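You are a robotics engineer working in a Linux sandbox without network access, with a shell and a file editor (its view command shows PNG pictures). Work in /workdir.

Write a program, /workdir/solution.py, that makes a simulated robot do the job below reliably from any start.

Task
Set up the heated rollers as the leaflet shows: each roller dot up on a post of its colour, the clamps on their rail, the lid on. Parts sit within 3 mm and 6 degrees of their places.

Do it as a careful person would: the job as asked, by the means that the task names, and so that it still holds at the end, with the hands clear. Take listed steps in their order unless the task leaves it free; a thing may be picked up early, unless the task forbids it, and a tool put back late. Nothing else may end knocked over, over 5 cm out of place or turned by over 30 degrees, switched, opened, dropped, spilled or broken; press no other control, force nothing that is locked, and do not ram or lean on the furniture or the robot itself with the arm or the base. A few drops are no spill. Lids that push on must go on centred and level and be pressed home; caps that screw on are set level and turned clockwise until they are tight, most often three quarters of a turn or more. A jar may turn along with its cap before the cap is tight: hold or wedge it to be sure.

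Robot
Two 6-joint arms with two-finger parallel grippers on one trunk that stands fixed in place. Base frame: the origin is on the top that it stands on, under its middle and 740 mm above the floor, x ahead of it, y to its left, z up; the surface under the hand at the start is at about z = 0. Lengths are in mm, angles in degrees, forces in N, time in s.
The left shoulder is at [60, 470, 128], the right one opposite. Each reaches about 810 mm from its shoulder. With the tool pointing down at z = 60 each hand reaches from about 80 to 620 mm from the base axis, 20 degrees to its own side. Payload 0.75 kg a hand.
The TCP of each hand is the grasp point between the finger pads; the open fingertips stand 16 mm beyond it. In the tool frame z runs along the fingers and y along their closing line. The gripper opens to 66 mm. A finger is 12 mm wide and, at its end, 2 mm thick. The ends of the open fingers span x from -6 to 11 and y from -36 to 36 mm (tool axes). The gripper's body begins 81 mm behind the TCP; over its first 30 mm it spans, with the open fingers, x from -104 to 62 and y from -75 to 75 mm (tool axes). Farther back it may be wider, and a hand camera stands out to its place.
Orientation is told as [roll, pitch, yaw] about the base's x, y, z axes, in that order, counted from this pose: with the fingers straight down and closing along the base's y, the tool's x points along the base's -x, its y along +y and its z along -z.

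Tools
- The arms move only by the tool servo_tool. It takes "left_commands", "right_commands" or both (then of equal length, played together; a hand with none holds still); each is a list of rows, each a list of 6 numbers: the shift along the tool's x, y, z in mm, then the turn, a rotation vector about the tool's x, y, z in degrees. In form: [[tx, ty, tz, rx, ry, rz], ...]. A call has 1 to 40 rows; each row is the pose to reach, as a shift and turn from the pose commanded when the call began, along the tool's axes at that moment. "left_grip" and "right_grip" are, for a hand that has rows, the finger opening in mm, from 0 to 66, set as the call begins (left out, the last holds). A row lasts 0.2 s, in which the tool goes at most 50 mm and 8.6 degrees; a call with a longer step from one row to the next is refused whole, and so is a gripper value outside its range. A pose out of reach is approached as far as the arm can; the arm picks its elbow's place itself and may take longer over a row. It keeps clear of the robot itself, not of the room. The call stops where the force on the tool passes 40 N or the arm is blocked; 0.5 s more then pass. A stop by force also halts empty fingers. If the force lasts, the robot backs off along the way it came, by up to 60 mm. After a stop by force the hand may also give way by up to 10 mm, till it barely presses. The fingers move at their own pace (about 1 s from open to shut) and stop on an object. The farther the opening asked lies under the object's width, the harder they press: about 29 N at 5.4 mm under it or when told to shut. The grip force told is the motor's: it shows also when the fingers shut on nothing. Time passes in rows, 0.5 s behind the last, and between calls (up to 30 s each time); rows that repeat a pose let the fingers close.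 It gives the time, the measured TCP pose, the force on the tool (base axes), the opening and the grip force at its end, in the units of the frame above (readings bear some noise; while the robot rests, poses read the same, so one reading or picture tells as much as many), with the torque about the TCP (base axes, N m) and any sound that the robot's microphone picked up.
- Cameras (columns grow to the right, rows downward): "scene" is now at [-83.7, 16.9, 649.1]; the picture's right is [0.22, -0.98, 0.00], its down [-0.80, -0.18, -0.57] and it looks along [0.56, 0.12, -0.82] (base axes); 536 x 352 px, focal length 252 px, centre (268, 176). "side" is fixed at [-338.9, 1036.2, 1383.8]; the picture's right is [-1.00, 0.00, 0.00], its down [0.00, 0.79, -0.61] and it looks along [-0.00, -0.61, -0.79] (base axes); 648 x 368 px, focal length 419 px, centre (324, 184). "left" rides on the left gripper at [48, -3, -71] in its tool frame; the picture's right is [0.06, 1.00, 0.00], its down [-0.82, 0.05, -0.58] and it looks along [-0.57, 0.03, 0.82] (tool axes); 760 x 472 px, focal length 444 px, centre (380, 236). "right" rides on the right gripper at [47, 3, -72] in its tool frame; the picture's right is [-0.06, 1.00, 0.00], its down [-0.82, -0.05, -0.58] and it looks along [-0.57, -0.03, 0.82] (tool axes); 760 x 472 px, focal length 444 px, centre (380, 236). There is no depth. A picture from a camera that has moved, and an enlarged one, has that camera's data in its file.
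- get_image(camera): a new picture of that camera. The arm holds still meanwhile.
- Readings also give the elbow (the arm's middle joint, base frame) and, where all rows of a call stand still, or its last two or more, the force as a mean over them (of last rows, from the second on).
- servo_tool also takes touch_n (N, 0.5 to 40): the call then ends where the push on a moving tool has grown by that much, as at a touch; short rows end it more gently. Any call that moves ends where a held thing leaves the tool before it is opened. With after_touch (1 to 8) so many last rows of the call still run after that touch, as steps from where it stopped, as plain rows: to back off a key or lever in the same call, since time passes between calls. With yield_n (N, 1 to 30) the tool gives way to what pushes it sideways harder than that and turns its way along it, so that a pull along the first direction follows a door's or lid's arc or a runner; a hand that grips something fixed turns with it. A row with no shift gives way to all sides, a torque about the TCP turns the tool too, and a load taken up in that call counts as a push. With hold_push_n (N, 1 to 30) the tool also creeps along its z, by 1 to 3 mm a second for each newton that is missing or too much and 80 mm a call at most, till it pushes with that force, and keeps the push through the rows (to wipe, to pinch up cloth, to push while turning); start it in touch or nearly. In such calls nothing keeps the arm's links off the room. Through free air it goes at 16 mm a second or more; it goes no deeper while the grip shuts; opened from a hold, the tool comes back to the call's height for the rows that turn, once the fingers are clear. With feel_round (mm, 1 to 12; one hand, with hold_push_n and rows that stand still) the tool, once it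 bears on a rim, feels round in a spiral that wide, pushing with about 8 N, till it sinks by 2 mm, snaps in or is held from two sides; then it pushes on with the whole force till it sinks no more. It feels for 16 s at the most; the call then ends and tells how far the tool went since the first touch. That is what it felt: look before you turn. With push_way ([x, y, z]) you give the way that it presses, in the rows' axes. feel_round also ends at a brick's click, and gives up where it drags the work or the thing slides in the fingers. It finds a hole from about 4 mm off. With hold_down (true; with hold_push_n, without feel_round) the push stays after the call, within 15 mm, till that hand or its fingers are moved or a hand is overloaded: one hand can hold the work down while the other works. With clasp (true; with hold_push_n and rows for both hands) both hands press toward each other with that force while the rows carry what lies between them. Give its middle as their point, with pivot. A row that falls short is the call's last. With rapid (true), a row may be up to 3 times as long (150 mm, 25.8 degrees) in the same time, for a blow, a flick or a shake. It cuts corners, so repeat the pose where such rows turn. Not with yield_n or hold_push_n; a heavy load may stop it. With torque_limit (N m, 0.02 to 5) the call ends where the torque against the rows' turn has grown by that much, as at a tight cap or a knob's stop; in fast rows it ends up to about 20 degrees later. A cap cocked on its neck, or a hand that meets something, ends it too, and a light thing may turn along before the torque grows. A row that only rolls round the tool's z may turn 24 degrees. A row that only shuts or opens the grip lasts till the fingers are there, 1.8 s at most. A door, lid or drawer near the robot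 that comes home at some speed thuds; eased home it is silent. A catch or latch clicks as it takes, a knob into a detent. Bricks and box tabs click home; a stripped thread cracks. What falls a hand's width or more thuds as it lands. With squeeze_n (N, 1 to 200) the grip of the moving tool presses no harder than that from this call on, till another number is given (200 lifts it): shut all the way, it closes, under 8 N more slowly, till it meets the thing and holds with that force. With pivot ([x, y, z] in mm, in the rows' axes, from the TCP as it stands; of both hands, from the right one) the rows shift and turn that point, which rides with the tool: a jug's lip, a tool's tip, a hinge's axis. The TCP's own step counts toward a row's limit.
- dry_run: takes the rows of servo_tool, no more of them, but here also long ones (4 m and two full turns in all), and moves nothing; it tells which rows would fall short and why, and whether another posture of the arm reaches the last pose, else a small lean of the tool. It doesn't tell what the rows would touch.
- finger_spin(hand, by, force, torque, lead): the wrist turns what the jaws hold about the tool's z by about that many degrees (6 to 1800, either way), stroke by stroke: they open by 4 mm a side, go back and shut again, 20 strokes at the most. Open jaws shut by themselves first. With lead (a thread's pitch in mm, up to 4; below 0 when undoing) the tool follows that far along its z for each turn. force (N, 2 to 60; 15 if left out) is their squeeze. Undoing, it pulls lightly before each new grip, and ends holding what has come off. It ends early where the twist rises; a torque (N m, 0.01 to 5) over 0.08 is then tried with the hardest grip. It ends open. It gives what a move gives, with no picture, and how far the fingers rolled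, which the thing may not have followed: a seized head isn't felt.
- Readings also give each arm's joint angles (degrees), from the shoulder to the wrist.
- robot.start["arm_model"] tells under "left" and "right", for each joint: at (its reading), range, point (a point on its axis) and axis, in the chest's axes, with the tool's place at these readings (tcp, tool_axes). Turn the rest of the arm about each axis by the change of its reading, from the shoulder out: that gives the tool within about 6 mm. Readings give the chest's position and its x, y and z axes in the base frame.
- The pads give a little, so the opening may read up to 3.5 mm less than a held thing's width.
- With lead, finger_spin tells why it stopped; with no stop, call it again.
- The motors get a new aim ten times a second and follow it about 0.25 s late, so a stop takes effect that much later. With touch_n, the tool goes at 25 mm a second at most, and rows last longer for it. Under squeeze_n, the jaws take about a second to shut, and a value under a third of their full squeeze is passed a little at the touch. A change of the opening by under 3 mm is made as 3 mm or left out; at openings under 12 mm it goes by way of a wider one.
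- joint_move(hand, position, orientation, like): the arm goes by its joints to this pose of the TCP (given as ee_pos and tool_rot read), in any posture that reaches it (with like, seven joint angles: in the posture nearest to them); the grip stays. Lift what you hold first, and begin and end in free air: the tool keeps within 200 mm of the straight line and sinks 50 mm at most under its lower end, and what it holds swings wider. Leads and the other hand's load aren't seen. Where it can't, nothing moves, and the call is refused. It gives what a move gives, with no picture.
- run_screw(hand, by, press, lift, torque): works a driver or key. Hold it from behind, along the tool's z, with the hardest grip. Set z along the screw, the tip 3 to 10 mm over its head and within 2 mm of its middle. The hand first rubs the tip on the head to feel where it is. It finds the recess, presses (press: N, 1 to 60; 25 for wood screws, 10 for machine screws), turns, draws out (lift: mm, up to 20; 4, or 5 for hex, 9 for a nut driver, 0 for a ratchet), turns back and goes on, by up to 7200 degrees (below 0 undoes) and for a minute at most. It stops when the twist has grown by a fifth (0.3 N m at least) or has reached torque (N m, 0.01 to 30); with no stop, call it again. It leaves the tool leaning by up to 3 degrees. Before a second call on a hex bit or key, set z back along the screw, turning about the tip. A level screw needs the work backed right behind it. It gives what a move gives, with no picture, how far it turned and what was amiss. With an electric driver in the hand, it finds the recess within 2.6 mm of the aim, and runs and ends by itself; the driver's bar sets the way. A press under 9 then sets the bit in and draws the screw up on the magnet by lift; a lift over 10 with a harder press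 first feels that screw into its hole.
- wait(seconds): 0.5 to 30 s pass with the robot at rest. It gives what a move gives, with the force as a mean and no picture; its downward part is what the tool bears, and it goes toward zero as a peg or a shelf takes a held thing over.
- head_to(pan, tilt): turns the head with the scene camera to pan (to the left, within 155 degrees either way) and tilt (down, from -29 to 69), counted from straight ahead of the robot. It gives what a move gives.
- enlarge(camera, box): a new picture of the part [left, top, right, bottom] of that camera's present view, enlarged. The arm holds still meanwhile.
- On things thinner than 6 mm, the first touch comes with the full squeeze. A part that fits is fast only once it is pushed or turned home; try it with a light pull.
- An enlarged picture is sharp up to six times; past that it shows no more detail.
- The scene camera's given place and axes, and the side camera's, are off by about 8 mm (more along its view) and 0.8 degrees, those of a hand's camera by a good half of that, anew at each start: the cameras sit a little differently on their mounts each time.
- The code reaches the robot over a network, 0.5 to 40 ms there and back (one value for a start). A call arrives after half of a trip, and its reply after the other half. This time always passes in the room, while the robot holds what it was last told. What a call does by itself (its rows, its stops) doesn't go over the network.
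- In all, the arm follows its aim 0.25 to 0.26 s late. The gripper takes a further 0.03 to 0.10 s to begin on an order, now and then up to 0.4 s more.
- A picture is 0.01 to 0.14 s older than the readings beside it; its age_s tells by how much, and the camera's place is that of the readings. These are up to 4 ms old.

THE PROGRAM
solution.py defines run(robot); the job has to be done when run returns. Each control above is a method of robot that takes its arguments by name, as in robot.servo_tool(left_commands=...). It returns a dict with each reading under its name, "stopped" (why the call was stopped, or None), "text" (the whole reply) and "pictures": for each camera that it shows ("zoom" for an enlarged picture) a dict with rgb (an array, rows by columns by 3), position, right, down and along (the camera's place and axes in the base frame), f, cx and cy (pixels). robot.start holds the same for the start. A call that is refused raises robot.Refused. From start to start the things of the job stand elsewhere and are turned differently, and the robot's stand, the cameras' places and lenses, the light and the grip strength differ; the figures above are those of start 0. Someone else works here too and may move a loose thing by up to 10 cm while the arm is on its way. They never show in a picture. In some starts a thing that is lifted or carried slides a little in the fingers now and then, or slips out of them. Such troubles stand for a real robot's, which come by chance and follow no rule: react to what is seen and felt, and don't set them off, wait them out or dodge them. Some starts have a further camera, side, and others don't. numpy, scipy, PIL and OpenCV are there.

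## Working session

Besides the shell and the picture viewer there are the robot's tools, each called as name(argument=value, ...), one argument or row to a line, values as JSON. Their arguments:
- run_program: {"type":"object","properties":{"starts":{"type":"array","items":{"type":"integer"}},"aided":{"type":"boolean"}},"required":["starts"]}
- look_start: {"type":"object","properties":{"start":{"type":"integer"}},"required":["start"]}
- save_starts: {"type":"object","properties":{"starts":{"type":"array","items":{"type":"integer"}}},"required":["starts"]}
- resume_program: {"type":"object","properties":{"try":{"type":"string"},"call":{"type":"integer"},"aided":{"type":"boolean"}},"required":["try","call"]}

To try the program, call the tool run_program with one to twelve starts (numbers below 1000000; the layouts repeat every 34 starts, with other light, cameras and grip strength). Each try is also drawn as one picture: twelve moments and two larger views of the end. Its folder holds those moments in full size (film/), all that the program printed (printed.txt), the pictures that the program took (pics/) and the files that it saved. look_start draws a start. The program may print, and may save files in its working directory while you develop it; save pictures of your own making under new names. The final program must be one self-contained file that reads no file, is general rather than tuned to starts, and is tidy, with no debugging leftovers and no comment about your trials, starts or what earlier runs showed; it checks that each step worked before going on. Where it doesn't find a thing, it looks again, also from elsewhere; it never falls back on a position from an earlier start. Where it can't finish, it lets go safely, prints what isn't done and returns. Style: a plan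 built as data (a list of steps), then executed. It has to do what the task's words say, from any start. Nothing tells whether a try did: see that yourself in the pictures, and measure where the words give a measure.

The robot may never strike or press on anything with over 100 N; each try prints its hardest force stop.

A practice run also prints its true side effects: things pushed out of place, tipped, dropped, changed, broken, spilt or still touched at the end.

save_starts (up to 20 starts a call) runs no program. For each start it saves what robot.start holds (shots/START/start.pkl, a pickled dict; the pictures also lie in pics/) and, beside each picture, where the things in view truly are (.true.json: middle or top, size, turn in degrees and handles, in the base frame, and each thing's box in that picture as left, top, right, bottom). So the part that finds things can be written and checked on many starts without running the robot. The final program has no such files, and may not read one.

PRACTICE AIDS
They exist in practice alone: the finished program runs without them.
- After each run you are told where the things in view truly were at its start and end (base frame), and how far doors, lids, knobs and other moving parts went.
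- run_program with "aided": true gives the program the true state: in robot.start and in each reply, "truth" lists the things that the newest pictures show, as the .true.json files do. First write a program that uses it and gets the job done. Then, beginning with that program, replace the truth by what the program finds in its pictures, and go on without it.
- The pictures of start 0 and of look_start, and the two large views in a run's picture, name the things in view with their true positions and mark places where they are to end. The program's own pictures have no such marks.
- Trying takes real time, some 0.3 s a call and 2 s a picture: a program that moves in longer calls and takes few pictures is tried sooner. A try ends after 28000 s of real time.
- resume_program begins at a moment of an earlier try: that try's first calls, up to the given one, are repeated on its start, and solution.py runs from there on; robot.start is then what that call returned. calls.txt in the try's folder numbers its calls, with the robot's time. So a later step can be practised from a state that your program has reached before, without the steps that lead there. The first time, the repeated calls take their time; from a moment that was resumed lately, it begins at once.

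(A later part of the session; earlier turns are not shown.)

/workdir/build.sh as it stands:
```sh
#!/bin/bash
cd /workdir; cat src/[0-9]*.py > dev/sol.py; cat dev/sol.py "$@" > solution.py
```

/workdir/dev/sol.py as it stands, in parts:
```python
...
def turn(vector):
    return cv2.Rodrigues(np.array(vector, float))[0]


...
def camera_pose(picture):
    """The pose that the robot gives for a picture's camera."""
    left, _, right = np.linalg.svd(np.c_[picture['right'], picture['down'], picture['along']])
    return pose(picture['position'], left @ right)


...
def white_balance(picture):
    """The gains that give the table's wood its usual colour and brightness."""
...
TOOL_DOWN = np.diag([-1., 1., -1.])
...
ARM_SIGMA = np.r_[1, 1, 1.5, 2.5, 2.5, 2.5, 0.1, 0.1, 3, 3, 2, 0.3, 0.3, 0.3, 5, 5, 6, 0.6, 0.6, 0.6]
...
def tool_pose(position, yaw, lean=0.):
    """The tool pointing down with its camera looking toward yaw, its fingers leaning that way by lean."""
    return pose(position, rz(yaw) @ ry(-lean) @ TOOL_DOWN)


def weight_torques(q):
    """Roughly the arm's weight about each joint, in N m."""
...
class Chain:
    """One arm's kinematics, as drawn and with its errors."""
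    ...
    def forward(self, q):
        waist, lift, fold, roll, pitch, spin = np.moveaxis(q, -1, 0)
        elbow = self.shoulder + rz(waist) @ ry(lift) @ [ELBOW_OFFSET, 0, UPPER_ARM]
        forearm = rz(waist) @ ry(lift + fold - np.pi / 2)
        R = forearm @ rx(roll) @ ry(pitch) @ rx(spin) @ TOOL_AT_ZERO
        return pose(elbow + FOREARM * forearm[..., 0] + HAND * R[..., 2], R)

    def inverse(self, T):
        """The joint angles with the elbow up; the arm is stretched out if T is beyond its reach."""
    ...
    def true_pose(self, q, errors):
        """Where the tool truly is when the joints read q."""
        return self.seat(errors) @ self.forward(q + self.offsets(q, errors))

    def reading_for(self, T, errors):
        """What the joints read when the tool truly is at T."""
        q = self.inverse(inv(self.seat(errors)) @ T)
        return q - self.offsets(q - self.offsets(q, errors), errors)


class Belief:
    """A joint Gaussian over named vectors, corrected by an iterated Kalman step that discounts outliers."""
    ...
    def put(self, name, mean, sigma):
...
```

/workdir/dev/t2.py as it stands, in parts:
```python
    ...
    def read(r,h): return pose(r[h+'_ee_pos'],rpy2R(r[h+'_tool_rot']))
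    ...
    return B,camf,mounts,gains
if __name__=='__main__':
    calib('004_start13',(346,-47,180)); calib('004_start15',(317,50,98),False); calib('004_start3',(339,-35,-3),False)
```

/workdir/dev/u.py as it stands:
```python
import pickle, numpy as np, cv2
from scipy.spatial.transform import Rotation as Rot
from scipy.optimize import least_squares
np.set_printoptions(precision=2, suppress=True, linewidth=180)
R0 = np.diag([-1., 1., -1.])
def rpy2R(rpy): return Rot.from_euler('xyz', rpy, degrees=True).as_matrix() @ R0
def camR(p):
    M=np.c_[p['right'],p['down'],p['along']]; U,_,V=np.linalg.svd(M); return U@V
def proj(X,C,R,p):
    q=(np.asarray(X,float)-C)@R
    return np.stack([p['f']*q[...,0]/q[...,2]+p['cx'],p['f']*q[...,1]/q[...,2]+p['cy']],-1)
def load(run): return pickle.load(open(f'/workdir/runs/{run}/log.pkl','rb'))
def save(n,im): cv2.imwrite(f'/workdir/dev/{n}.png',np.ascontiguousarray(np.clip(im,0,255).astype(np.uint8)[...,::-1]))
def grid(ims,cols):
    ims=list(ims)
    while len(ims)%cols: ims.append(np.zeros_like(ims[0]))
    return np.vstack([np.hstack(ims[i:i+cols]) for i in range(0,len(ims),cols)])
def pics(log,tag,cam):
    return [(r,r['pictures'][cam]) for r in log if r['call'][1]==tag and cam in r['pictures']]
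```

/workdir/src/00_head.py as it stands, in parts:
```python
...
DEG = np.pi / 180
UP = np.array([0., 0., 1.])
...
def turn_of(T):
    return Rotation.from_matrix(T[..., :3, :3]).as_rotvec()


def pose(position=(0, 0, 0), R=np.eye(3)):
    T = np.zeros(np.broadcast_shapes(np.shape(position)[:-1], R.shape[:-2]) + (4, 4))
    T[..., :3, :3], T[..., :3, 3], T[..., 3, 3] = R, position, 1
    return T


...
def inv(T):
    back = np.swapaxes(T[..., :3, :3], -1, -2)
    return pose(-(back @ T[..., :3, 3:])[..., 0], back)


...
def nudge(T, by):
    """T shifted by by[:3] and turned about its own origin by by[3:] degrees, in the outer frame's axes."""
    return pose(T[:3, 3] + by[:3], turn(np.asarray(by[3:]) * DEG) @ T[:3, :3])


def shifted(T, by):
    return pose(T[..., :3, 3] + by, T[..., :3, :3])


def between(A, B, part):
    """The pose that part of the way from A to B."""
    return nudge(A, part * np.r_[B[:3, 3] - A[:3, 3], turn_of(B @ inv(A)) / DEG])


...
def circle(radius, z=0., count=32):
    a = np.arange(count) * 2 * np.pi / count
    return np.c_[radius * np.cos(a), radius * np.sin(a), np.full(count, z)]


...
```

View /workdir/dev/g.png

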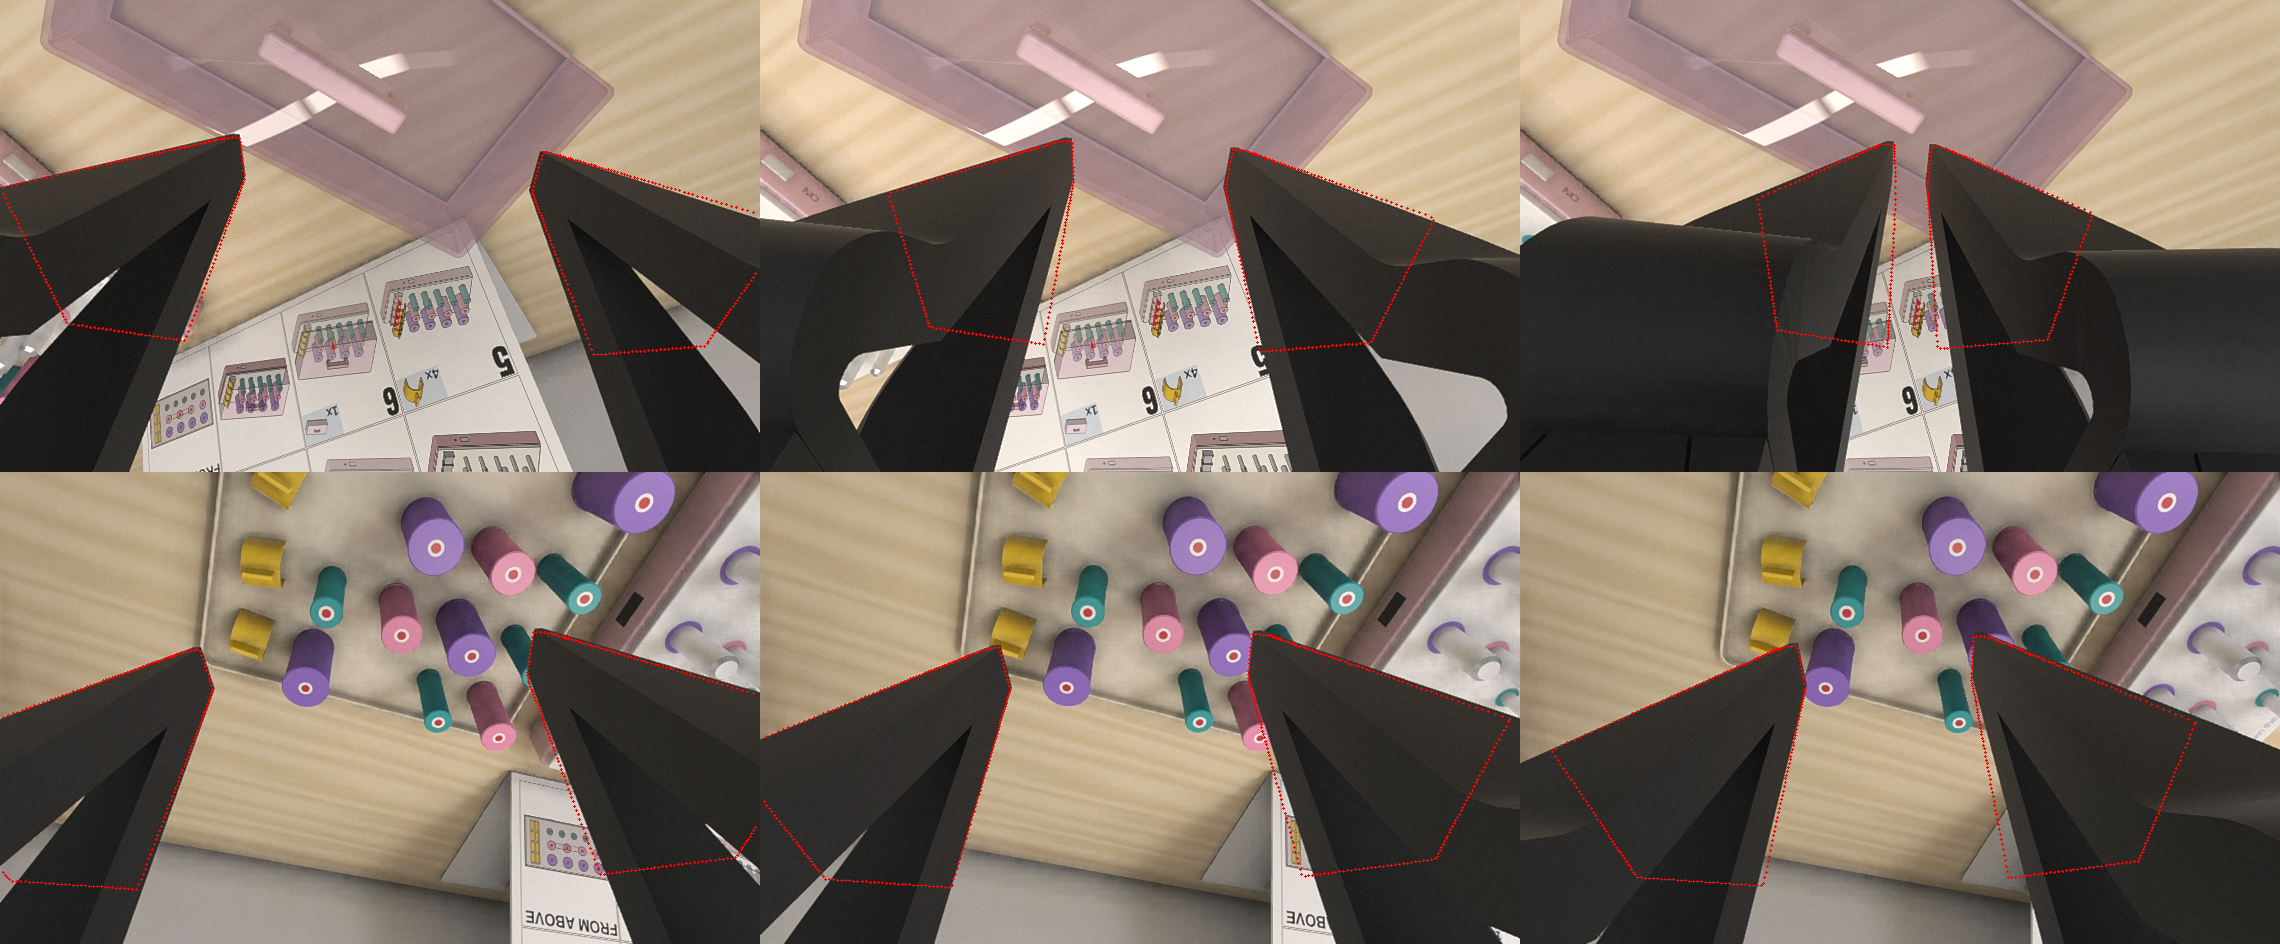

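```bash
cd /workdir && cat > src/30_arm.py <<'E'
# ---------------------------------------------------------------- moving an arm

PLAY = np.array([0.3, 0.55, 0.5, 0.1, 0.15, 0.4]) * DEG     # how far each joint trails its command
SAG = np.array([0, 0.12, 0.12, 0, 0, 0]) * DEG              # how far it yields to each N m of weight
ROW_SHIFT, ROW_TURN = 36., 6.5


class Arm:
    """One arm.  Poses are true ones, as far as the belief knows the arm's errors; q are the joints' readings."""

    def __init__(self, robot, name, belief):
        self.robot, self.name, self.belief = robot, name, belief
        self.side = 1 if name == 'left' else -1
        model = robot.start['arm_model'][name]
        self.chain = Chain(np.add(robot.start['chest position'], model['point'][1]))
        self.limits = np.delete(model['range'], 2, axis=0) * DEG
        self.slack = np.zeros(6)
        self.note(robot.start)
        picture = robot.start['pictures'][name]
        self.mount = inv(self.chain.forward(self.q)) @ camera_pose(picture)
        self.gain = white_balance(picture)
        belief.put(name, np.zeros(len(ARM_SIGMA)), ARM_SIGMA)

    def note(self, reply):
        R = Rotation.from_euler('xyz', reply[f'{self.name}_tool_rot'], degrees=True).as_matrix()
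        self.q = self.chain.inverse(pose(reply[f'{self.name}_ee_pos'], R @ TOOL_DOWN))
        self.opening = reply[f'{self.name}_gripper_width']

    def tool(self, q=None):
        return self.chain.true_pose(self.q if q is None else q, self.belief[self.name])

    def camera(self, errors):
        return self.chain.true_pose(self.q, errors) @ nudge(self.mount, errors[14:])

    def joints(self, T):
        return self.chain.reading_for(T, self.belief[self.name])

    def command(self, q, slack):
        return self.chain.forward(q + slack - SAG * weight_torques(q))

    def servo(self, rows, **options):
        reply = self.robot.servo_tool(**{f'{self.name}_commands': np.round(rows, 3).tolist()}, **options)
        self.note(reply)
        return reply['stopped']

    def follow(self, path, pace=1., bold=1., opening=None):
        """Go along a dense path of joint readings, leading each joint by its play; tell why it stopped, if it did.

        bold is the share of the play by which a joint is led when it turns round.
        """
        poses = self.chain.forward(path)
        steps = inv(poses[:-1]) @ poses[1:]
        run = np.r_[0, np.cumsum(np.maximum(np.linalg.norm(steps[:, :3, 3], axis=1) / ROW_SHIFT,
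                                            np.linalg.norm(turn_of(steps), axis=1) / DEG / ROW_TURN) / pace + 1e-9)]
        count = int(run[-1]) + 2
        speed = np.minimum(np.minimum(np.arange(count), np.arange(count)[::-1]) + 1, 2.)
        at = np.cumsum(speed) / speed.sum() * run[-1]
        stops = np.stack([np.interp(at, run, joint) for joint in path.T], 1)

        slack, commands, travelled = self.slack, [self.command(self.q, self.slack)], np.zeros(6)
        for last, stop in zip(np.r_[[self.q], stops], stops):
            step = stop - last
            travelled = np.where(step * travelled < 0, 0, travelled) + step
            way = np.sign(travelled) * (np.abs(travelled) > 0.03 * DEG)
            slack = np.where(way != 0, way * np.maximum(way * slack, bold * PLAY), slack)
            commands.append(self.command(stop, slack))
        commands = np.array(commands + commands[-1:])

        options = {} if opening is None else {f'{self.name}_grip': float(opening)}
        while len(commands) > 1:
            rows = inv(commands[0]) @ commands[1:41]
            rows = np.c_[rows[:, :3, 3], turn_of(rows) / DEG]
            rows = rows[np.maximum.accumulate(np.linalg.norm(rows[:, 3:], axis=1)) < 130]
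            stopped = self.servo(rows, **options)
            if stopped:
                self.slack = np.zeros(6)
                return stopped
            commands = commands[len(rows):]
        self.slack = slack + path[-1] - self.q
        self.travelled = travelled
        return None

    def line(self, *poses):
        """The joint path that takes the tool in straight lines through these poses."""
        poses = (self.tool(),) + poses
        path = self.joints(np.array([between(A, B, part) for A, B in zip(poses, poses[1:])
                                     for part in np.linspace(0, 1, 13)[1:]]))
        return np.r_[[self.q], path]

    def grip(self, opening):
        self.servo(np.zeros((1, 6)), **{f'{self.name}_grip': float(opening)})
E
cat > dev/e4.py <<'E'
import pickle
class Rec:
    def __init__(s, robot): s.r=robot; s.start=robot.start; s.Refused=robot.Refused; s.log=[dict(robot.start,call=('start','',{}))]; s.tag=''
    def __getattr__(s,n):
        def f(**k):
            r=getattr(s.r,n)(**k); s.log.append(dict(r,call=(n,s.tag,k),pictures=r.get('pictures',{}))); return r
        return f
def run(robot):
    np.set_printoptions(precision=2,suppress=True,linewidth=200)
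    robot=Rec(robot); B=Belief(); R=Arm(robot,'right',B); L=Arm(robot,'left',B); D=[]
    def rec(a,kind,q,s0,q0,st):
        D.append(dict(arm=a.name,kind=kind,q0=q0,target=q,q=a.q.copy(),s0=s0,s=a.slack.copy(),trav=a.travelled.copy()))
        if st: print(st)
    def travel(a,T):
        q=a.joints(T); s0=a.slack.copy(); q0=a.q.copy(); st=a.follow(np.linspace(a.q,q,40)); rec(a,'T',q,s0,q0,st)
        far=np.abs(a.travelled)>2*DEG; a.slack=np.where(far,np.sign(a.travelled)*PLAY,a.slack)
        return a.tool()[:3,3]-T[:3,3]
    def glide(a,T,bold=1.,pace=.4):
        s0=a.slack.copy(); q0=a.q.copy(); st=a.follow(a.line(T),pace,bold); rec(a,'G',a.joints(T),s0,q0,st); return a.tool()[:3,3]-T[:3,3]
    rng=np.random.default_rng(0)
    for a in (R,L):
        for r,az,lean,dy in ((500,50,0,0),(330,20,0,40),(600,55,25,0),(520,65,10,-60),(640,60,35,10),(400,45,0,90),(250,40,0,0)):
            az=-a.side*az*DEG; P=a.chain.shoulder*[1,1,0]+[r*np.cos(az),r*np.sin(az),140]
            T=tool_pose(P,az+dy*DEG,lean*DEG)
            out=[travel(a,shifted(T,45*UP))]
            T=shifted(T,np.r_[rng.normal(0,1.5,2),0])
            for z in (24,12,5,5,-10): out.append(glide(a,shifted(T,z*UP),.75))
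            out.append(glide(a,shifted(T,45*UP),1))
            print(a.name[0],r,' '.join('%.1f/%.1f'%(np.hypot(*e[:2]),e[2]) for e in out))
        travel(a,tool_pose([330,a.side*440,260],0))
    robot.tag='grip'
    travel(R,tool_pose([300,-150,200],0)); travel(L,tool_pose([300,200,190],-90*DEG,55*DEG))
    robot.get_image(camera='left'); robot.enlarge(camera='left',box=[230,60,530,246])
    travel(R,tool_pose([300,-150,200],-90*DEG)); robot.get_image(camera='left')
    travel(R,tool_pose([300,-150,200],90*DEG)); robot.get_image(camera='left')
    pickle.dump(D,open('D.pkl','wb')); pickle.dump(robot.log,open('log.pkl','wb'))
E
./build.sh dev/e4.py
```

```text
(no output)
```

run_program(
  starts=[0,3],
)

```text
start 0: the program ran to its end; ended at 176 s after 109 calls; force stops 0; side effects: none; picture: runs/006_start0/film.png
truly, at the start (base frame, mm): roller heater middle [329.0, 140.0, 47.0], turned 89.0 degrees; large purple hair roller middle [281.0, -185.0, 35.0], turned 90.0 degrees; large purple hair roller middle [397.0, -235.0, 35.0], turned 90.0 degrees; large purple hair roller middle [339.0, -285.0, 35.0], turned 90.0 degrees; large purple hair roller middle [455.0, -335.0, 35.0], turned 90.0 degrees; medium pink hair roller middle [455.0, -185.0, 35.0], turned 90.0 degrees; medium pink hair roller middle [339.0, -235.0, 35.0], turned 90.0 degrees; medium pink hair roller middle [397.0, -285.0, 35.0], turned 90.0 degrees; medium pink hair roller middle [128.0, -263.0, 31.0], turned 52.0 degrees; small teal hair roller middle [339.0, -185.0, 35.0], turned 90.0 degrees; small teal hair roller middle [455.0, -235.0, 35.0], turned 90.0 degrees; small teal hair roller middle [133.0, -325.0, 31.0], turned -175.0 degrees; small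 teal hair roller middle [397.0, -335.0, 35.0], turned 90.0 degrees; small teal hair roller middle [397.0, -185.0, 35.0], turned 90.0 degrees; yellow roller clamp middle [191.0, -275.0, 19.0], turned -62.0 degrees; yellow roller clamp middle [339.0, -383.0, 23.0], turned -15.0 degrees
truly, at the end (base frame, mm): roller heater middle [329.0, 140.0, 47.0], turned 89.0 degrees; large purple hair roller middle [281.0, -185.0, 35.0], turned 90.0 degrees; large purple hair roller middle [397.0, -235.0, 35.0], turned 90.0 degrees; large purple hair roller middle [339.0, -285.0, 35.0], turned 90.0 degrees; large purple hair roller middle [455.0, -335.0, 35.0], turned 90.0 degrees; medium pink hair roller middle [455.0, -185.0, 35.0], turned 90.0 degrees; medium pink hair roller middle [339.0, -235.0, 35.0], turned 90.0 degrees; medium pink hair roller middle [397.0, -285.0, 35.0], turned 90.0 degrees; medium pink hair roller middle [128.0, -263.0, 31.0], turned 52.0 degrees; small teal hair roller middle [339.0, -185.0, 35.0], turned 90.0 degrees; small teal hair roller middle [455.0, -235.0, 35.0], turned 90.0 degrees; small teal hair roller middle [133.0, -325.0, 31.0], turned -175.0 degrees; small teal hair roller middle [397.0, -335.0, 35.0], turned 90.0 degrees; small teal hair roller middle [397.0, -185.0, 35.0], turned 90.0 degrees; yellow roller clamp middle [191.0, -275.0, 19.0], turned -62.0 degrees; yellow roller clamp middle [339.0, -383.0, 23.0], turned -15.0 degrees
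r 500 1.6/-0.0 0.7/-4.4 0.7/-0.2 2.1/-2.3 3.0/-2.2 1.4/-0.8 3.1/-4.9
r 330 4.4/-0.3 1.1/1.6 0.6/-0.8 0.6/0.2 1.6/-1.0 0.3/0.5 0.3/-0.2
r 600 1.1/-1.1 0.5/-5.1 0.3/-0.7 0.6/1.1 1.1/0.1 1.0/0.7 2.0/-0.9
r 520 0.6/-3.0 1.5/4.1 1.1/-5.0 0.9/0.8 1.0/0.8 2.3/3.5 0.4/-3.7
r 640 1.9/8.3 0.7/-4.8 0.6/-1.2 0.4/-0.2 1.1/-0.4 1.5/0.7 0.8/-4.7
r 400 1.7/0.0 0.9/0.8 1.6/-0.7 0.1/-2.1 1.6/-1.2 0.4/2.3 0.9/-1.8
r 250 0.7/0.5 0.5/-1.9 0.7/-2.1 0.3/-0.8 1.2/0.4 0.2/1.0 2.3/-1.4
l 500 1.0/-1.4 1.9/-1.2 0.6/-3.1 0.8/1.4 0.5/-1.0 0.5/0.6 0.4/0.2
l 330 1.8/-0.9 0.8/1.1 0.2/-0.5 1.5/-0.3 1.0/-0.5 0.6/1.6 1.8/0.7
l 600 4.1/4.5 0.4/-8.5 1.2/-3.0 0.8/-2.1 1.5/-0.8 0.5/0.2 2.0/-5.4
l 520 4.3/-8.9 1.7/-3.5 1.5/-1.4 0.9/-2.9 1.4/-3.6 1.2/-1.0 1.4/-1.0
l 640 0.5/2.0 1.3/-0.2 0.4/-1.7 1.1/1.6 0.6/0.1 0.4/1.0 0.9/-4.8
l 400 1.4/-2.5 0.6/1.8 1.7/0.1 1.0/0.3 0.4/-0.7 1.9/2.3 0.0/1.1
l 250 1.4/1.8 1.4/-2.0 0.8/-0.7 1.0/-1.0 1.1/-0.4 1.3/-1.5 1.7/-1.0

start 3: the program ran to its end; ended at 176 s after 109 calls; force stops 0; side effects: none; picture: runs/006_start3/film.png
truly, at the start (base frame, mm): roller heater middle [339.0, -35.0, 47.0], turned -3.0 degrees; large purple hair roller middle [281.0, -185.0, 35.0], turned 90.0 degrees; large purple hair roller middle [397.0, -235.0, 35.0], turned 90.0 degrees; large purple hair roller middle [339.0, -285.0, 35.0], turned 90.0 degrees; large purple hair roller middle [455.0, -335.0, 35.0], turned 90.0 degrees; medium pink hair roller middle [455.0, -185.0, 35.0], turned 90.0 degrees; medium pink hair roller middle [339.0, -235.0, 35.0], turned 90.0 degrees; medium pink hair roller middle [397.0, -285.0, 35.0], turned 90.0 degrees; medium pink hair roller middle [187.0, -281.0, 13.0], turned -3.0 degrees; small teal hair roller middle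 [339.0, -185.0, 35.0], turned 90.0 degrees; small teal hair roller middle [455.0, -235.0, 35.0], turned 90.0 degrees; small teal hair roller middle [201.0, -361.0, 10.0], turned 53.0 degrees; small teal hair roller middle [397.0, -335.0, 35.0], turned 90.0 degrees; small teal hair roller middle [397.0, -185.0, 35.0], turned 90.0 degrees; yellow roller clamp middle [266.0, -251.0, 23.0], turned -105.0 degrees; yellow roller clamp middle [339.0, -383.0, 23.0], turned -15.0 degrees
truly, at the end (base frame, mm): roller heater middle [339.0, -35.0, 47.0], turned -3.0 degrees; large purple hair roller middle [281.0, -185.0, 35.0], turned 90.0 degrees; large purple hair roller middle [397.0, -235.0, 35.0], turned 90.0 degrees; large purple hair roller middle [339.0, -285.0, 35.0], turned 90.0 degrees; large purple hair roller middle [455.0, -335.0, 35.0], turned 90.0 degrees; medium pink hair roller middle [455.0, -185.0, 35.0], turned 90.0 degrees; medium pink hair roller middle [339.0, -235.0, 35.0], turned 90.0 degrees; medium pink hair roller middle [397.0, -285.0, 35.0], turned 90.0 degrees; medium pink hair roller middle [187.0, -281.0, 13.0], turned -3.0 degrees; small teal hair roller middle [339.0, -185.0, 35.0], turned 90.0 degrees; small teal hair roller middle [455.0, -235.0, 35.0], turned 90.0 degrees; small teal hair roller middle [201.0, -361.0, 10.0], turned 53.0 degrees; small teal hair roller middle [397.0, -335.0, 35.0], turned 90.0 degrees; small teal hair roller middle [397.0, -185.0, 35.0], turned 90.0 degrees; yellow roller clamp middle [266.0, -251.0, 23.0], turned -105.0 degrees; yellow roller clamp middle [339.0, -383.0, 23.0], turned -15.0 degrees
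r 500 1.1/-0.3 0.8/-2.3 0.7/-2.1 1.4/-0.4 1.8/0.1 1.2/-0.8 1.0/0.1
r 330 1.2/0.9 0.5/-1.2 0.2/-1.7 0.7/-0.7 0.3/-1.7 0.6/-0.9 0.5/-1.6
r 600 1.0/0.4 0.6/-5.6 0.3/-1.9 0.6/-1.2 2.0/-1.7 0.2/-0.2 0.2/-4.3
r 520 0.8/-4.8 2.4/0.6 1.1/1.8 0.8/-3.7 2.3/-3.9 2.2/-0.6 2.0/1.6
r 640 1.6/-1.0 0.9/-7.9 1.1/-1.1 1.0/-1.8 1.9/-2.4 1.2/-2.4 1.4/-4.9
r 400 2.0/-4.2 1.7/2.0 0.1/-0.5 0.2/0.2 0.1/-2.1 0.5/0.8 0.9/0.5
r 250 0.2/0.7 1.4/-0.8 0.3/-0.1 0.9/-0.3 1.4/-0.3 0.7/-0.1 0.8/0.9
l 500 0.9/-0.5 1.0/-5.1 0.5/-1.2 0.5/-0.2 1.8/0.6 0.5/-2.4 0.8/-2.8
l 330 0.9/-1.9 0.5/0.2 0.6/0.3 0.6/-0.4 0.4/-0.5 0.4/0.7 0.4/0.7
l 600 3.3/1.6 1.7/-1.1 1.5/1.6 0.9/-3.1 0.9/-0.4 0.7/1.0 1.1/-6.5
l 520 1.4/-4.9 0.4/1.2 0.7/1.6 0.5/2.2 0.4/-3.7 0.2/2.9 0.4/1.2
l 640 0.8/5.1 0.6/-3.4 0.2/-0.4 0.5/1.6 0.8/-5.6 0.3/1.3 1.5/-7.5
l 400 1.6/-2.9 0.3/2.1 0.8/-0.1 2.1/0.3 1.1/-0.7 1.5/0.7 0.8/1.3
l 250 0.9/0.8 0.4/-1.1 0.7/-0.5 0.6/-0.6 1.3/-1.8 0.5/-0.4 0.9/1.1
```

```bash
cd /workdir/dev && cat > f1.py <<'E'
from sol import *
from u import *
import sys
def seq(run,h):
    L=load(run); ch=Chain([60,470 if h=='left' else -470,128])
    rd=lambda r: ch.inverse(pose(r[h+'_ee_pos'],rpy2R(r[h+'_tool_rot'])))
    S=[(np.array(r['call'][2][h+'_commands']),rd(r),r) for r in L if r['call'][0]=='servo_tool' and h+'_commands' in r['call'][2]]
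    q0=rd(L[0])
    def integ(l0):
        C=ch.forward(q0+l0*DEG); out=[]
        for rows,q,r in S:
            Cs=np.array([C@pose(w[:3],turn(w[3:]*DEG)) for w in rows]); C=Cs[-1]; out.append((ch.inverse(Cs),q))
        return out
    def res(x):
        o=integ(x[:6]); return np.concatenate([(qc[-1]-q)/DEG+np.r_[0,x[6:8],0,0,0]*weight_torques(q) for qc,q in o])
    x=least_squares(res,np.zeros(8)).x
    return x,integ(x[:6]),q0,S
if __name__=='__main__':
  import matplotlib; matplotlib.use('Agg')
  import matplotlib.pyplot as plt
  f,ax=plt.subplots(6,4,figsize=(22,14))
  for c,(run,h) in enumerate([(r,h) for r in ('006_start0','006_start3') for h in ('right','left')]):
    x,o,q0,S=seq(run,h); print(x)
    q=np.array([q for _,q in o]); qc=np.array([a[-1] for a,_ in o]); dq=np.diff(np.r_[[q0],q],axis=0)/DEG
    lag=(qc-q)/DEG+np.r_[0,x[6:8],0,0,0]*weight_torques(q)
    for j in range(6):
        ax[j,c].plot(lag[:,j],'-',c='gray'); ax[j,c].scatter(range(len(q)),lag[:,j],c=np.clip(dq[:,j],-.5,.5),cmap='coolwarm',edgecolors='k',s=np.where(abs(dq[:,j])>5,120,40)); ax[j,c].grid()
  plt.tight_layout(); plt.savefig('g.png',dpi=85)
E
python f1.py
```

```text
Traceback (most recent call last):
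  File "/workdir/dev/f1.py", line 19, in <module>
    import matplotlib; matplotlib.use('Agg')
    ^^^^^^^^^^^^^^^^^
ModuleNotFoundError: No module named 'matplotlib'
```

```bash
cd /workdir/dev && python - <<'E'
s=open('f1.py').read()
s=s[:s.index("if __name__")]+'''
def plot(y,c,big,W=520,H=220,lim=1.3,x=None):
    im=np.full((H,W,3),255,np.uint8)
    for g in np.arange(-2,2.1,.5): v=int(H/2-g/lim*H/2); cv2.line(im,(0,v),(W,v),(200,200,200) if g else (0,0,0),1)
    xs=np.arange(len(y))/len(y) if x is None else (x-x.min())/(np.ptp(x)+1e-9)*.97
    P=[(int(5+a*(W-10)),int(H/2-b/lim*H/2)) for a,b in zip(xs,y)]
    if x is None:
        for a,b in zip(P,P[1:]): cv2.line(im,a,b,(170,170,170),1)
    for p,cc,b in zip(P,c,big):
        cc=np.clip(cc/.4,-1,1); cv2.circle(im,p,6 if b else 4,(int(150+105*cc),int(150-150*abs(cc)),int(150-105*cc)) if abs(cc)>.1 else (0,200,0),-1)
    cv2.rectangle(im,(0,0),(W-1,H-1),(0,0,0)); return im
if __name__=='__main__':
  cols=[]
  for c,(run,h) in enumerate([(r,h) for r in ('006_start0','006_start3') for h in ('right','left')]):
    x,o,q0,S=seq(run,h); print(x)
    q=np.array([q for _,q in o]); qc=np.array([a[-1] for a,_ in o]); dq=np.diff(np.r_[[q0],q],axis=0)/DEG
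    lag=(qc-q)/DEG+np.r_[0,x[6:8],0,0,0]*weight_torques(q)
    cols.append(np.vstack([plot(lag[:,j],dq[:,j],abs(dq[:,j])>5) for j in range(6)]))
  save('g',np.hstack(cols))
'''
open('f1.py','w').write(s)
E
python f1.py
```

```text
[-0.13 -0.4  -0.74 -0.    0.14 -0.13  0.17  0.12]
[ 0.01 -0.63 -0.51  0.01 -0.01 -0.08  0.14  0.12]
[-0.1  -0.45 -0.49  0.02  0.   -0.13  0.13  0.13]
[ 0.15 -0.64 -0.51  0.04  0.1   0.05  0.14  0.09]
```

View /workdir/dev/g.png

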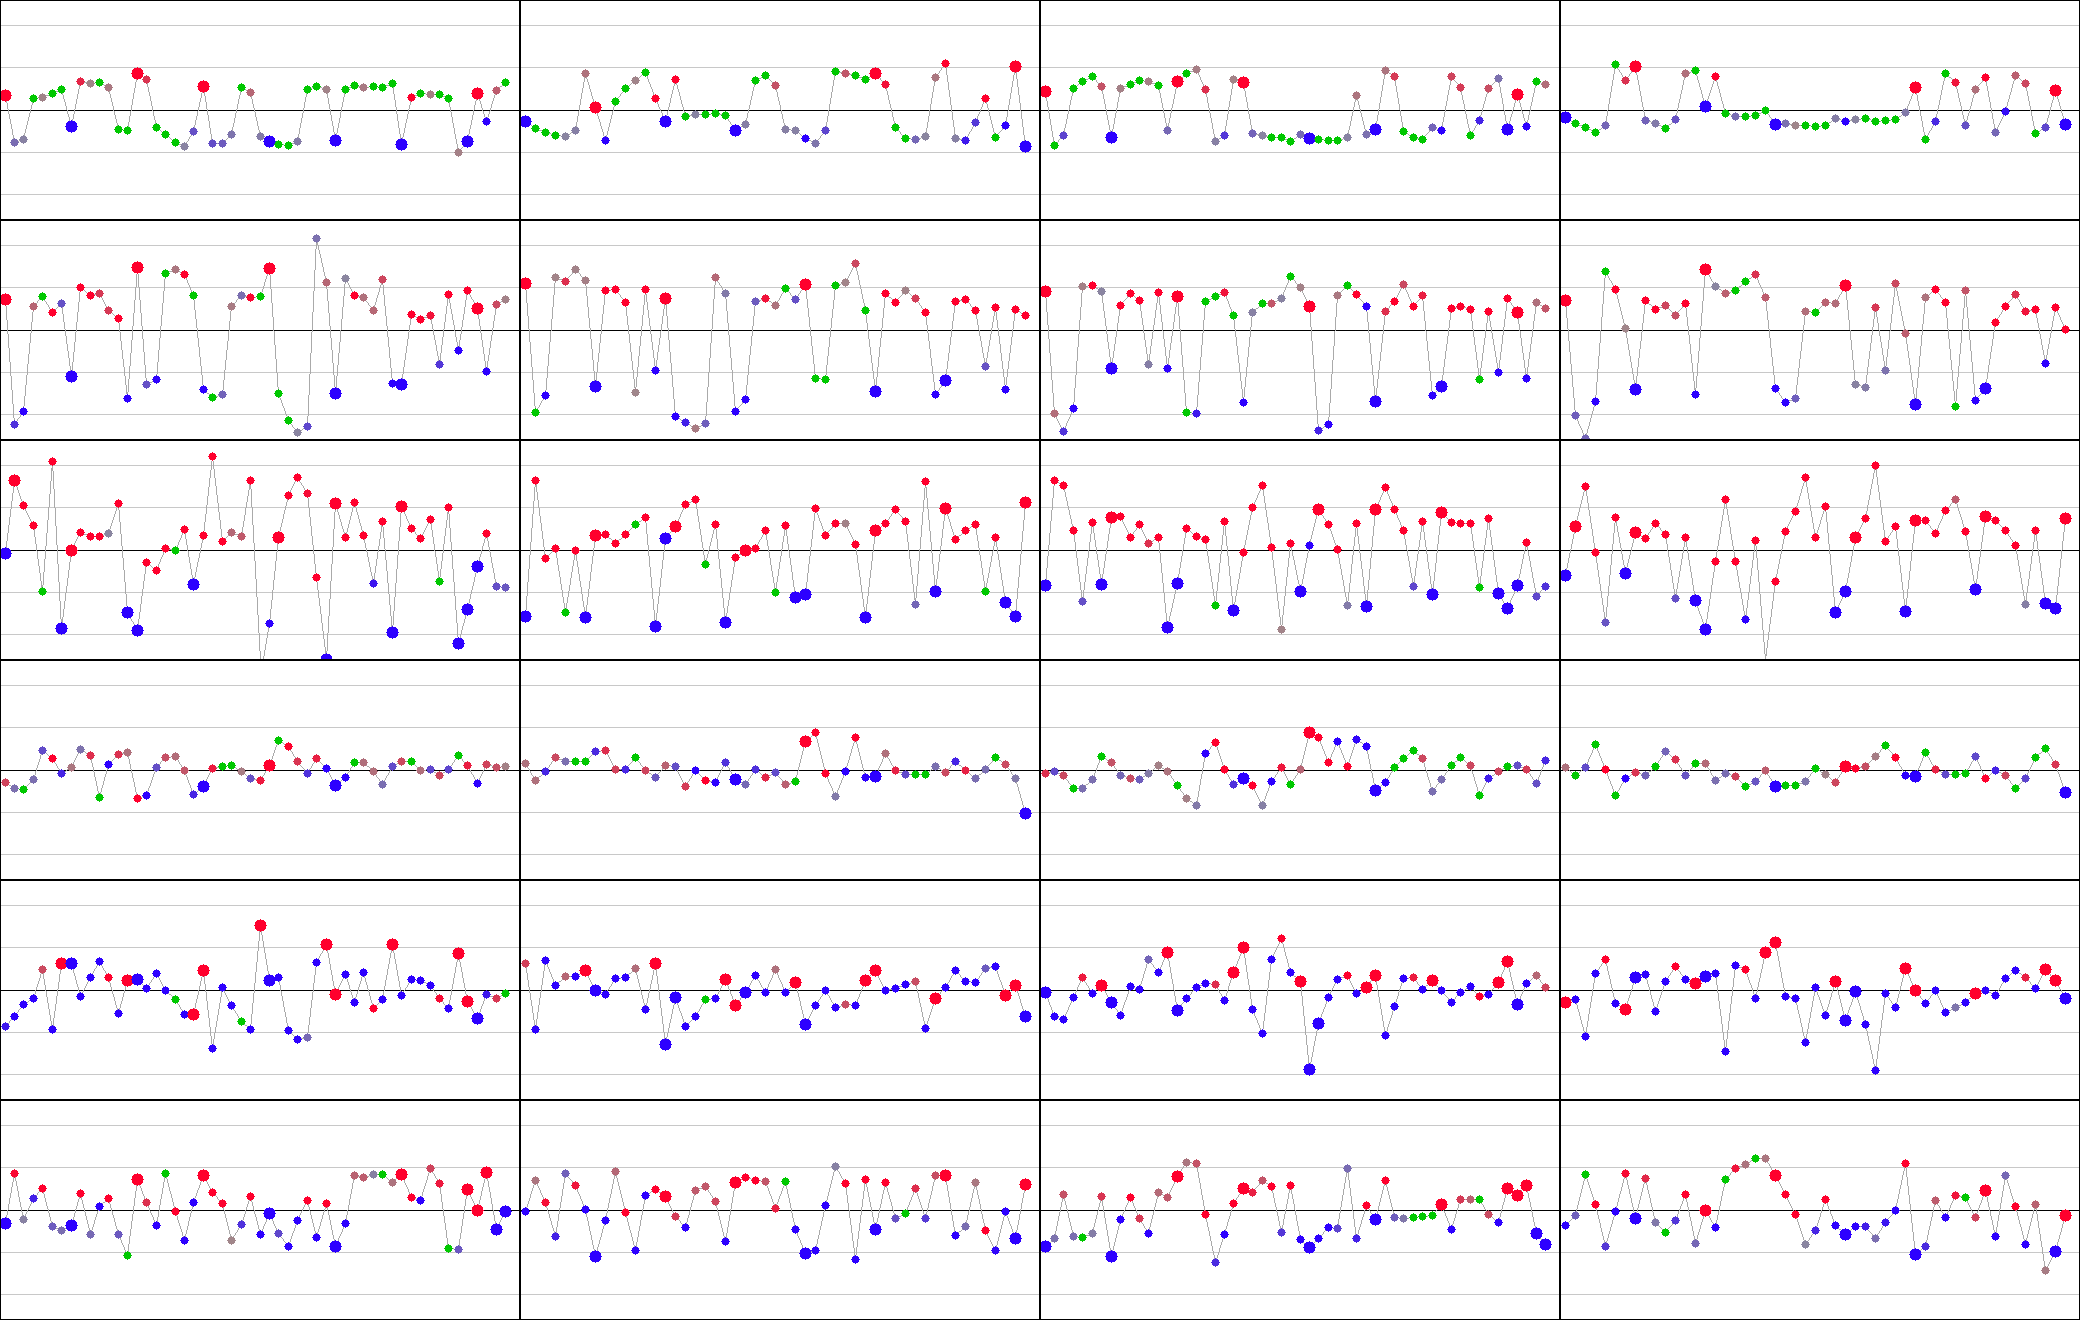

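```bash
cd /workdir/dev && cat > f2.py <<'E'
from f1 import *
x,o,q0,S=seq('006_start0','right')
ch=Chain([60,-470,128])
pq=q0; pc=q0+x[:6]*DEG
for k,((qc,q),(rows,_,r)) in enumerate(zip(o,S)):
    if k<36:
        lag=(qc[-1]-q)/DEG+np.r_[0,x[6:8],0,0,0]*weight_torques(q)
        print(k,len(rows),'dc',(qc[-1]-pc)/DEG,'dm',(q-pq)/DEG,'lag',lag,'F',r['right_force'],r['right_torque'],r['time_s'])
    pq=q; pc=qc[-1]
E
python f2.py
```

```text
0 12 dc [ 36.32  47.56 -48.4    0.08  -0.91 -14.48] dm [ 36.02  48.03 -48.66   0.22  -0.34 -14.45] lag [ 0.17  0.36 -0.04 -0.14 -0.43 -0.16] F [-3.6, -5.7, -1.7] [-0.05, 0.05, -0.05] 3.0
1 4 dc [-0.65 -1.74  6.18 -0.18 -4.73  0.97] dm [-0.11 -0.27  5.31 -0.1  -4.84  0.38] lag [-0.38 -1.11  0.83 -0.22 -0.32  0.43] F [5.3, 5.4, 1.5] [-0.02, 0.06, 0.02] 4.3
2 3 dc [-0.02 -0.48  2.27 -0.   -2.17 -0.6 ] dm [-0.05 -0.64  2.56 -0.   -2.32 -0.05] lag [-0.34 -0.96  0.53 -0.22 -0.17 -0.11] F [5.2, 6.6, 1.4] [-0.03, 0.08, 0.04] 5.4
3 3 dc [ 0.46  1.36  1.29  0.01 -1.18 -0.06] dm [-0.02  0.13  1.53 -0.1  -1.26 -0.31] lag [ 0.14  0.27  0.29 -0.12 -0.09  0.14] F [-2.1, -2.1, -0.1] [0.01, -0.03, -0.01] 6.5
4 3 dc [ 0.06  0.1  -0.75  0.15  0.54  0.66] dm [ 0.05 -0.03  0.02 -0.2   0.2   0.55] lag [ 0.15  0.4  -0.49  0.23  0.24  0.25] F [-1.6, -2.2, -0.5] [-0.07, 0.01, 0.05] 7.7
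5 3 dc [ 0.01  0.35  3.24  0.3  -2.94 -0.6 ] dm [-0.03  0.54  1.69  0.4  -2.24 -0.16] lag [ 0.19  0.21  1.05  0.13 -0.46 -0.19] F [0.1, 1.4, 1.8] [-0.06, -0.01, -0.05] 8.8
6 6 dc [  0.06  -0.08 -11.4   -0.48  10.79  -0.16] dm [ 0.   -0.18 -9.42 -0.3  10.01 -0.1 ] lag [ 0.25  0.31 -0.93 -0.04  0.32 -0.24] F [-2.9, -4.0, -2.9] [0.05, 0.0, -0.03] 10.5
7 10 dc [-30.74 -35.59  49.47   0.16 -13.99 -40.1 ] dm [-30.3  -35.27  48.54   0.08 -13.98 -40.16] lag [-0.2  -0.55 -0.01  0.03  0.31 -0.19] F [3.8, 2.3, 1.3] [-0.07, 0.04, -0.03] 13.0
8 4 dc [ 0.84  2.33  2.49  0.11 -4.15  0.81] dm [ 0.3   1.29  2.27 -0.09 -3.77  0.43] lag [ 0.34  0.5   0.2   0.24 -0.08  0.19] F [0.0, 0.6, 1.4] [0.04, 0.07, 0.09] 14.3
9 3 dc [ 0.02  0.65  1.93  0.21 -2.67 -0.6 ] dm [ 0.05  0.75  1.98  0.28 -2.9  -0.12] lag [ 0.31  0.41  0.15  0.17  0.15 -0.29] F [0.4, -0.3, 1.5] [-0.06, 0.08, -0.01] 15.5
10 3 dc [-0.02  0.27  0.92 -0.5  -1.11 -0.2 ] dm [-0.04  0.25  0.91 -0.01 -1.3  -0.54] lag [ 0.33  0.44  0.16 -0.33  0.34  0.05] F [0.8, -0.6, 1.9] [0.04, 0.06, -0.06] 16.6
11 3 dc [ 0.02  0.04 -0.   -0.05  0.43  0.8 ] dm [ 0.08  0.25 -0.04 -0.44  0.62  0.71] lag [0.27 0.23 0.19 0.06 0.15 0.14] F [-0.3, -0.3, 1.2] [0.01, -0.07, 0.03] 17.7
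12 3 dc [-0.49  0.78  2.05  0.38 -3.3  -0.6 ] dm [ 0.01  0.88  1.69  0.26 -2.87 -0.16] lag [-0.23  0.14  0.55  0.18 -0.28 -0.29] F [0.6, -0.1, 1.2] [-0.03, 0.02, 0.0] 18.8
13 6 dc [-0.04 -3.41 -9.18  0.13 10.95 -0.21] dm [-0.02 -2.47 -7.88  0.1  10.55  0.04] lag [-0.24 -0.81 -0.74  0.21  0.11 -0.54] F [0.1, -0.5, -2.3] [-0.03, -0.06, 0.01] 20.6
14 14 dc [ 35.57  39.49 -52.09  -0.12 -12.12  40.83] dm [ 34.9   38.55 -51.83   0.43 -12.12  39.93] lag [ 0.43  0.74 -0.95 -0.34  0.12  0.36] F [-1.7, -3.9, -0.6] [-0.03, 0.07, 0.04] 23.9
15 4 dc [ 0.19 -1.57  5.76 -0.53 -4.37 -0.  ] dm [ 0.26 -0.19  4.96 -0.56 -4.27  0.27] lag [ 0.36 -0.64 -0.15 -0.31  0.02  0.09] F [4.4, 7.1, 1.4] [-0.04, 0.06, -0.05] 25.2
16 3 dc [-0.53 -0.34  2.2   0.15 -2.33 -0.69] dm [ 0.03 -0.39  2.29 -0.19 -2.5  -0.42] lag [-0.2  -0.59 -0.24  0.03  0.19 -0.18] F [5.0, 6.5, 1.6] [-0.07, 0.03, -0.02] 26.3
17 3 dc [-0.1   1.29  1.2   0.3  -1.17  0.61] dm [-0.02  0.03  0.94  0.18 -0.97 -0.01] lag [-0.28  0.67  0.01  0.15 -0.    0.44] F [0.9, 1.8, 1.3] [-0.08, 0.01, 0.07] 27.4
18 3 dc [-0.07  0.12  0.    0.12 -0.12  0.15] dm [ 0.02  0.08  0.02  0.11 -0.    0.61] lag [-0.38  0.71 -0.01  0.15 -0.12 -0.02] F [-1.4, -2.1, -0.1] [-0.02, -0.04, 0.03] 28.6
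19 4 dc [-0.1   0.34  2.36  0.   -2.78 -0.74] dm [-0.05  0.4   2.1   0.17 -2.6  -0.4 ] lag [-0.44  0.66  0.24 -0.01 -0.29 -0.36] F [-1.8, -1.1, -0.1] [-0.02, -0.03, -0.03] 29.9
20 6 dc [ -0.    -0.21 -11.07  -0.58  10.88  -0.14] dm [ -0.19   0.03 -10.41  -0.3   10.88  -0.59] lag [-0.25  0.41 -0.41 -0.29 -0.28  0.09] F [-4.2, -4.4, -3.1] [0.07, 0.0, -0.01] 31.6
21 11 dc [14.18 -4.07  3.35 -8.99 21.28 63.68] dm [13.65 -3.04  2.73 -9.1  20.76 63.36] lag [ 0.28 -0.7   0.17 -0.19  0.23  0.41] F [3.0, 6.7, 1.8] [0.05, 0.02, 0.06] 34.3
22 4 dc [-0.87 -0.07  3.54  0.54 -4.19  0.5 ] dm [-0.19  0.03  2.61  0.33 -3.27  0.71] lag [-0.4  -0.79  1.11  0.02 -0.69  0.2 ] F [1.7, 5.7, 1.9] [-0.1, 0.03, 0.02] 35.6
23 4 dc [-0.15 -0.1   3.23 -0.   -2.92  0.26] dm [-0.16 -0.13  4.23 -0.03 -3.64  0.39] lag [-0.39 -0.76  0.1   0.04  0.03  0.07] F [2.7, 7.0, 2.6] [-0.07, 0.03, 0.0] 37.0
24 3 dc [ 0.01  1.11  0.23 -0.   -0.63 -0.4 ] dm [-0.09  0.07  0.12 -0.01 -0.41  0.04] lag [-0.3   0.28  0.21  0.05 -0.18 -0.37] F [-0.4, -0.8, 0.8] [0.06, 0.03, -0.02] 38.1
25 3 dc [ 0.59  0.02  0.11 -0.   -0.15 -0.08] dm [ 0.03 -0.1   0.16  0.07  0.03 -0.27] lag [ 0.27  0.4   0.16 -0.02 -0.37 -0.18] F [-1.3, -3.1, -1.2] [-0.02, -0.02, 0.04] 39.2
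26 4 dc [ 0.07  0.36  2.43 -0.26 -2.86  1.11] dm [ 0.12  0.38  1.76 -0.18 -2.76  0.77] lag [ 0.21  0.39  0.82 -0.1  -0.46  0.16] F [1.2, 1.5, 1.2] [-0.06, 0.04, 0.03] 40.5
27 6 dc [ -0.59   0.05 -11.59   0.31  11.03  -2.36] dm [-0.07  0.03 -9.25  0.33  9.8  -1.91] lag [-0.31  0.4  -1.51 -0.13  0.77 -0.29] F [-1.8, -4.9, -2.3] [0.05, -0.02, -0.05] 42.2
28 13 dc [-10.49   5.55  -4.13  17.17 -32.11 -76.99] dm [-10.43   5.34  -4.73  17.   -31.46 -77.23] lag [-0.37  0.73 -0.87  0.05  0.12 -0.04] F [-4.0, -5.4, -0.9] [-0.11, 0.0, -0.03] 45.4
29 5 dc [ 0.   -1.45  6.92  0.32 -4.4  -0.44] dm [ 0.04  0.02  5.9   0.02 -4.43 -0.21] lag [-0.4  -0.75  0.15  0.35  0.15 -0.28] F [3.3, 5.6, 0.9] [0.02, -0.02, -0.04] 46.9
30 3 dc [-0.04 -0.35  2.14  0.54 -2.14 -0.65] dm [-0.02 -0.02  1.65  0.6  -1.51 -0.49] lag [-0.42 -1.07  0.64  0.28 -0.48 -0.43] F [4.1, 7.1, 0.2] [-0.07, 0.04, 0.04] 48.0
31 3 dc [-0.02 -0.19  1.59  0.08 -1.82 -0.4 ] dm [-0.07 -0.05  1.38  0.26 -1.71 -0.71] lag [-0.37 -1.22  0.85  0.1  -0.59 -0.13] F [5.8, 6.9, 0.6] [-0.05, 0.07, 0.02] 49.1
32 3 dc [ 0.59 -0.13  0.19 -0.42 -0.09  1.11] dm [-0.02 -0.21  0.37 -0.27 -0.12  0.87] lag [ 0.24 -1.14  0.67 -0.05 -0.56  0.11] F [3.5, 4.5, -0.2] [0.02, -0.01, 0.0] 50.2
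33 4 dc [ 0.07  2.12  2.04  0.5  -2.54 -1.13] dm [ 0.03 -0.1   3.03  0.31 -3.44 -0.7 ] lag [ 0.28  1.08 -0.32  0.14  0.33 -0.32] F [0.1, 0.6, 2.2] [-0.04, 0.04, -0.03] 51.6
34 6 dc [  0.02  -0.39 -11.04  -1.28  10.95   2.56] dm [  0.05   0.12 -10.06  -1.16  10.74   2.17] lag [ 0.25  0.57 -1.3   0.01  0.53  0.07] F [-3.9, -5.1, -2.0] [0.05, -0.07, -0.02] 53.3
35 14 dc [-13.44 -29.04  38.2   -7.89  25.44 -76.61] dm [-12.82 -28.17  36.31  -7.69  26.02 -76.1 ] lag [-0.37 -0.76  0.55 -0.18 -0.05 -0.43] F [3.0, 3.7, 1.0] [0.05, -0.02, -0.04] 56.6
```

```bash
cd /workdir && cat > dev/rec.py <<'E'
import pickle
class Rec:
    def __init__(s, robot): s.r=robot; s.start=robot.start; s.Refused=robot.Refused; s.log=[dict(robot.start,call=('start','',{}))]; s.tag=''
    def __getattr__(s,n):
        def f(**k):
            r=getattr(s.r,n)(**k); s.log.append(dict(r,call=(n,s.tag,k),pictures=r.get('pictures',{}))); return r
        return f
E
cat > dev/e5.py <<'E'
def run(robot):
    np.set_printoptions(precision=2,suppress=True,linewidth=200)
    robot=Rec(robot); B=Belief(); a=Arm(robot,'right',B)
    az=55*DEG; T=tool_pose(a.chain.shoulder*[1,1,0]+[500*np.cos(az),500*np.sin(az),200],az)
    a.follow(np.linspace(a.q,a.joints(T),40))
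    for tag,first,step,n in (('z',[0,0,10,0,0,0],[0,0,.7,0,0,0],20),('y',[0,10,0,0,0,0],[0,.4,0,0,0,0],16),('x',[10,0,0,0,0,0],[.4,0,0,0,0,0],16),('rz',[0,0,0,0,0,3],[0,0,0,0,0,.1],14),('z3',[0,0,5,0,0,0],[0,0,3,0,0,0],10)):
        robot.tag=tag; a.servo([first]*2)
        for i in range(n): a.servo([step])
        for i in range(2): a.servo([[0]*6]*2)
    pickle.dump(robot.log,open('log.pkl','wb'))
E
./build.sh dev/rec.py dev/e5.py
```

```text
(no output)
```

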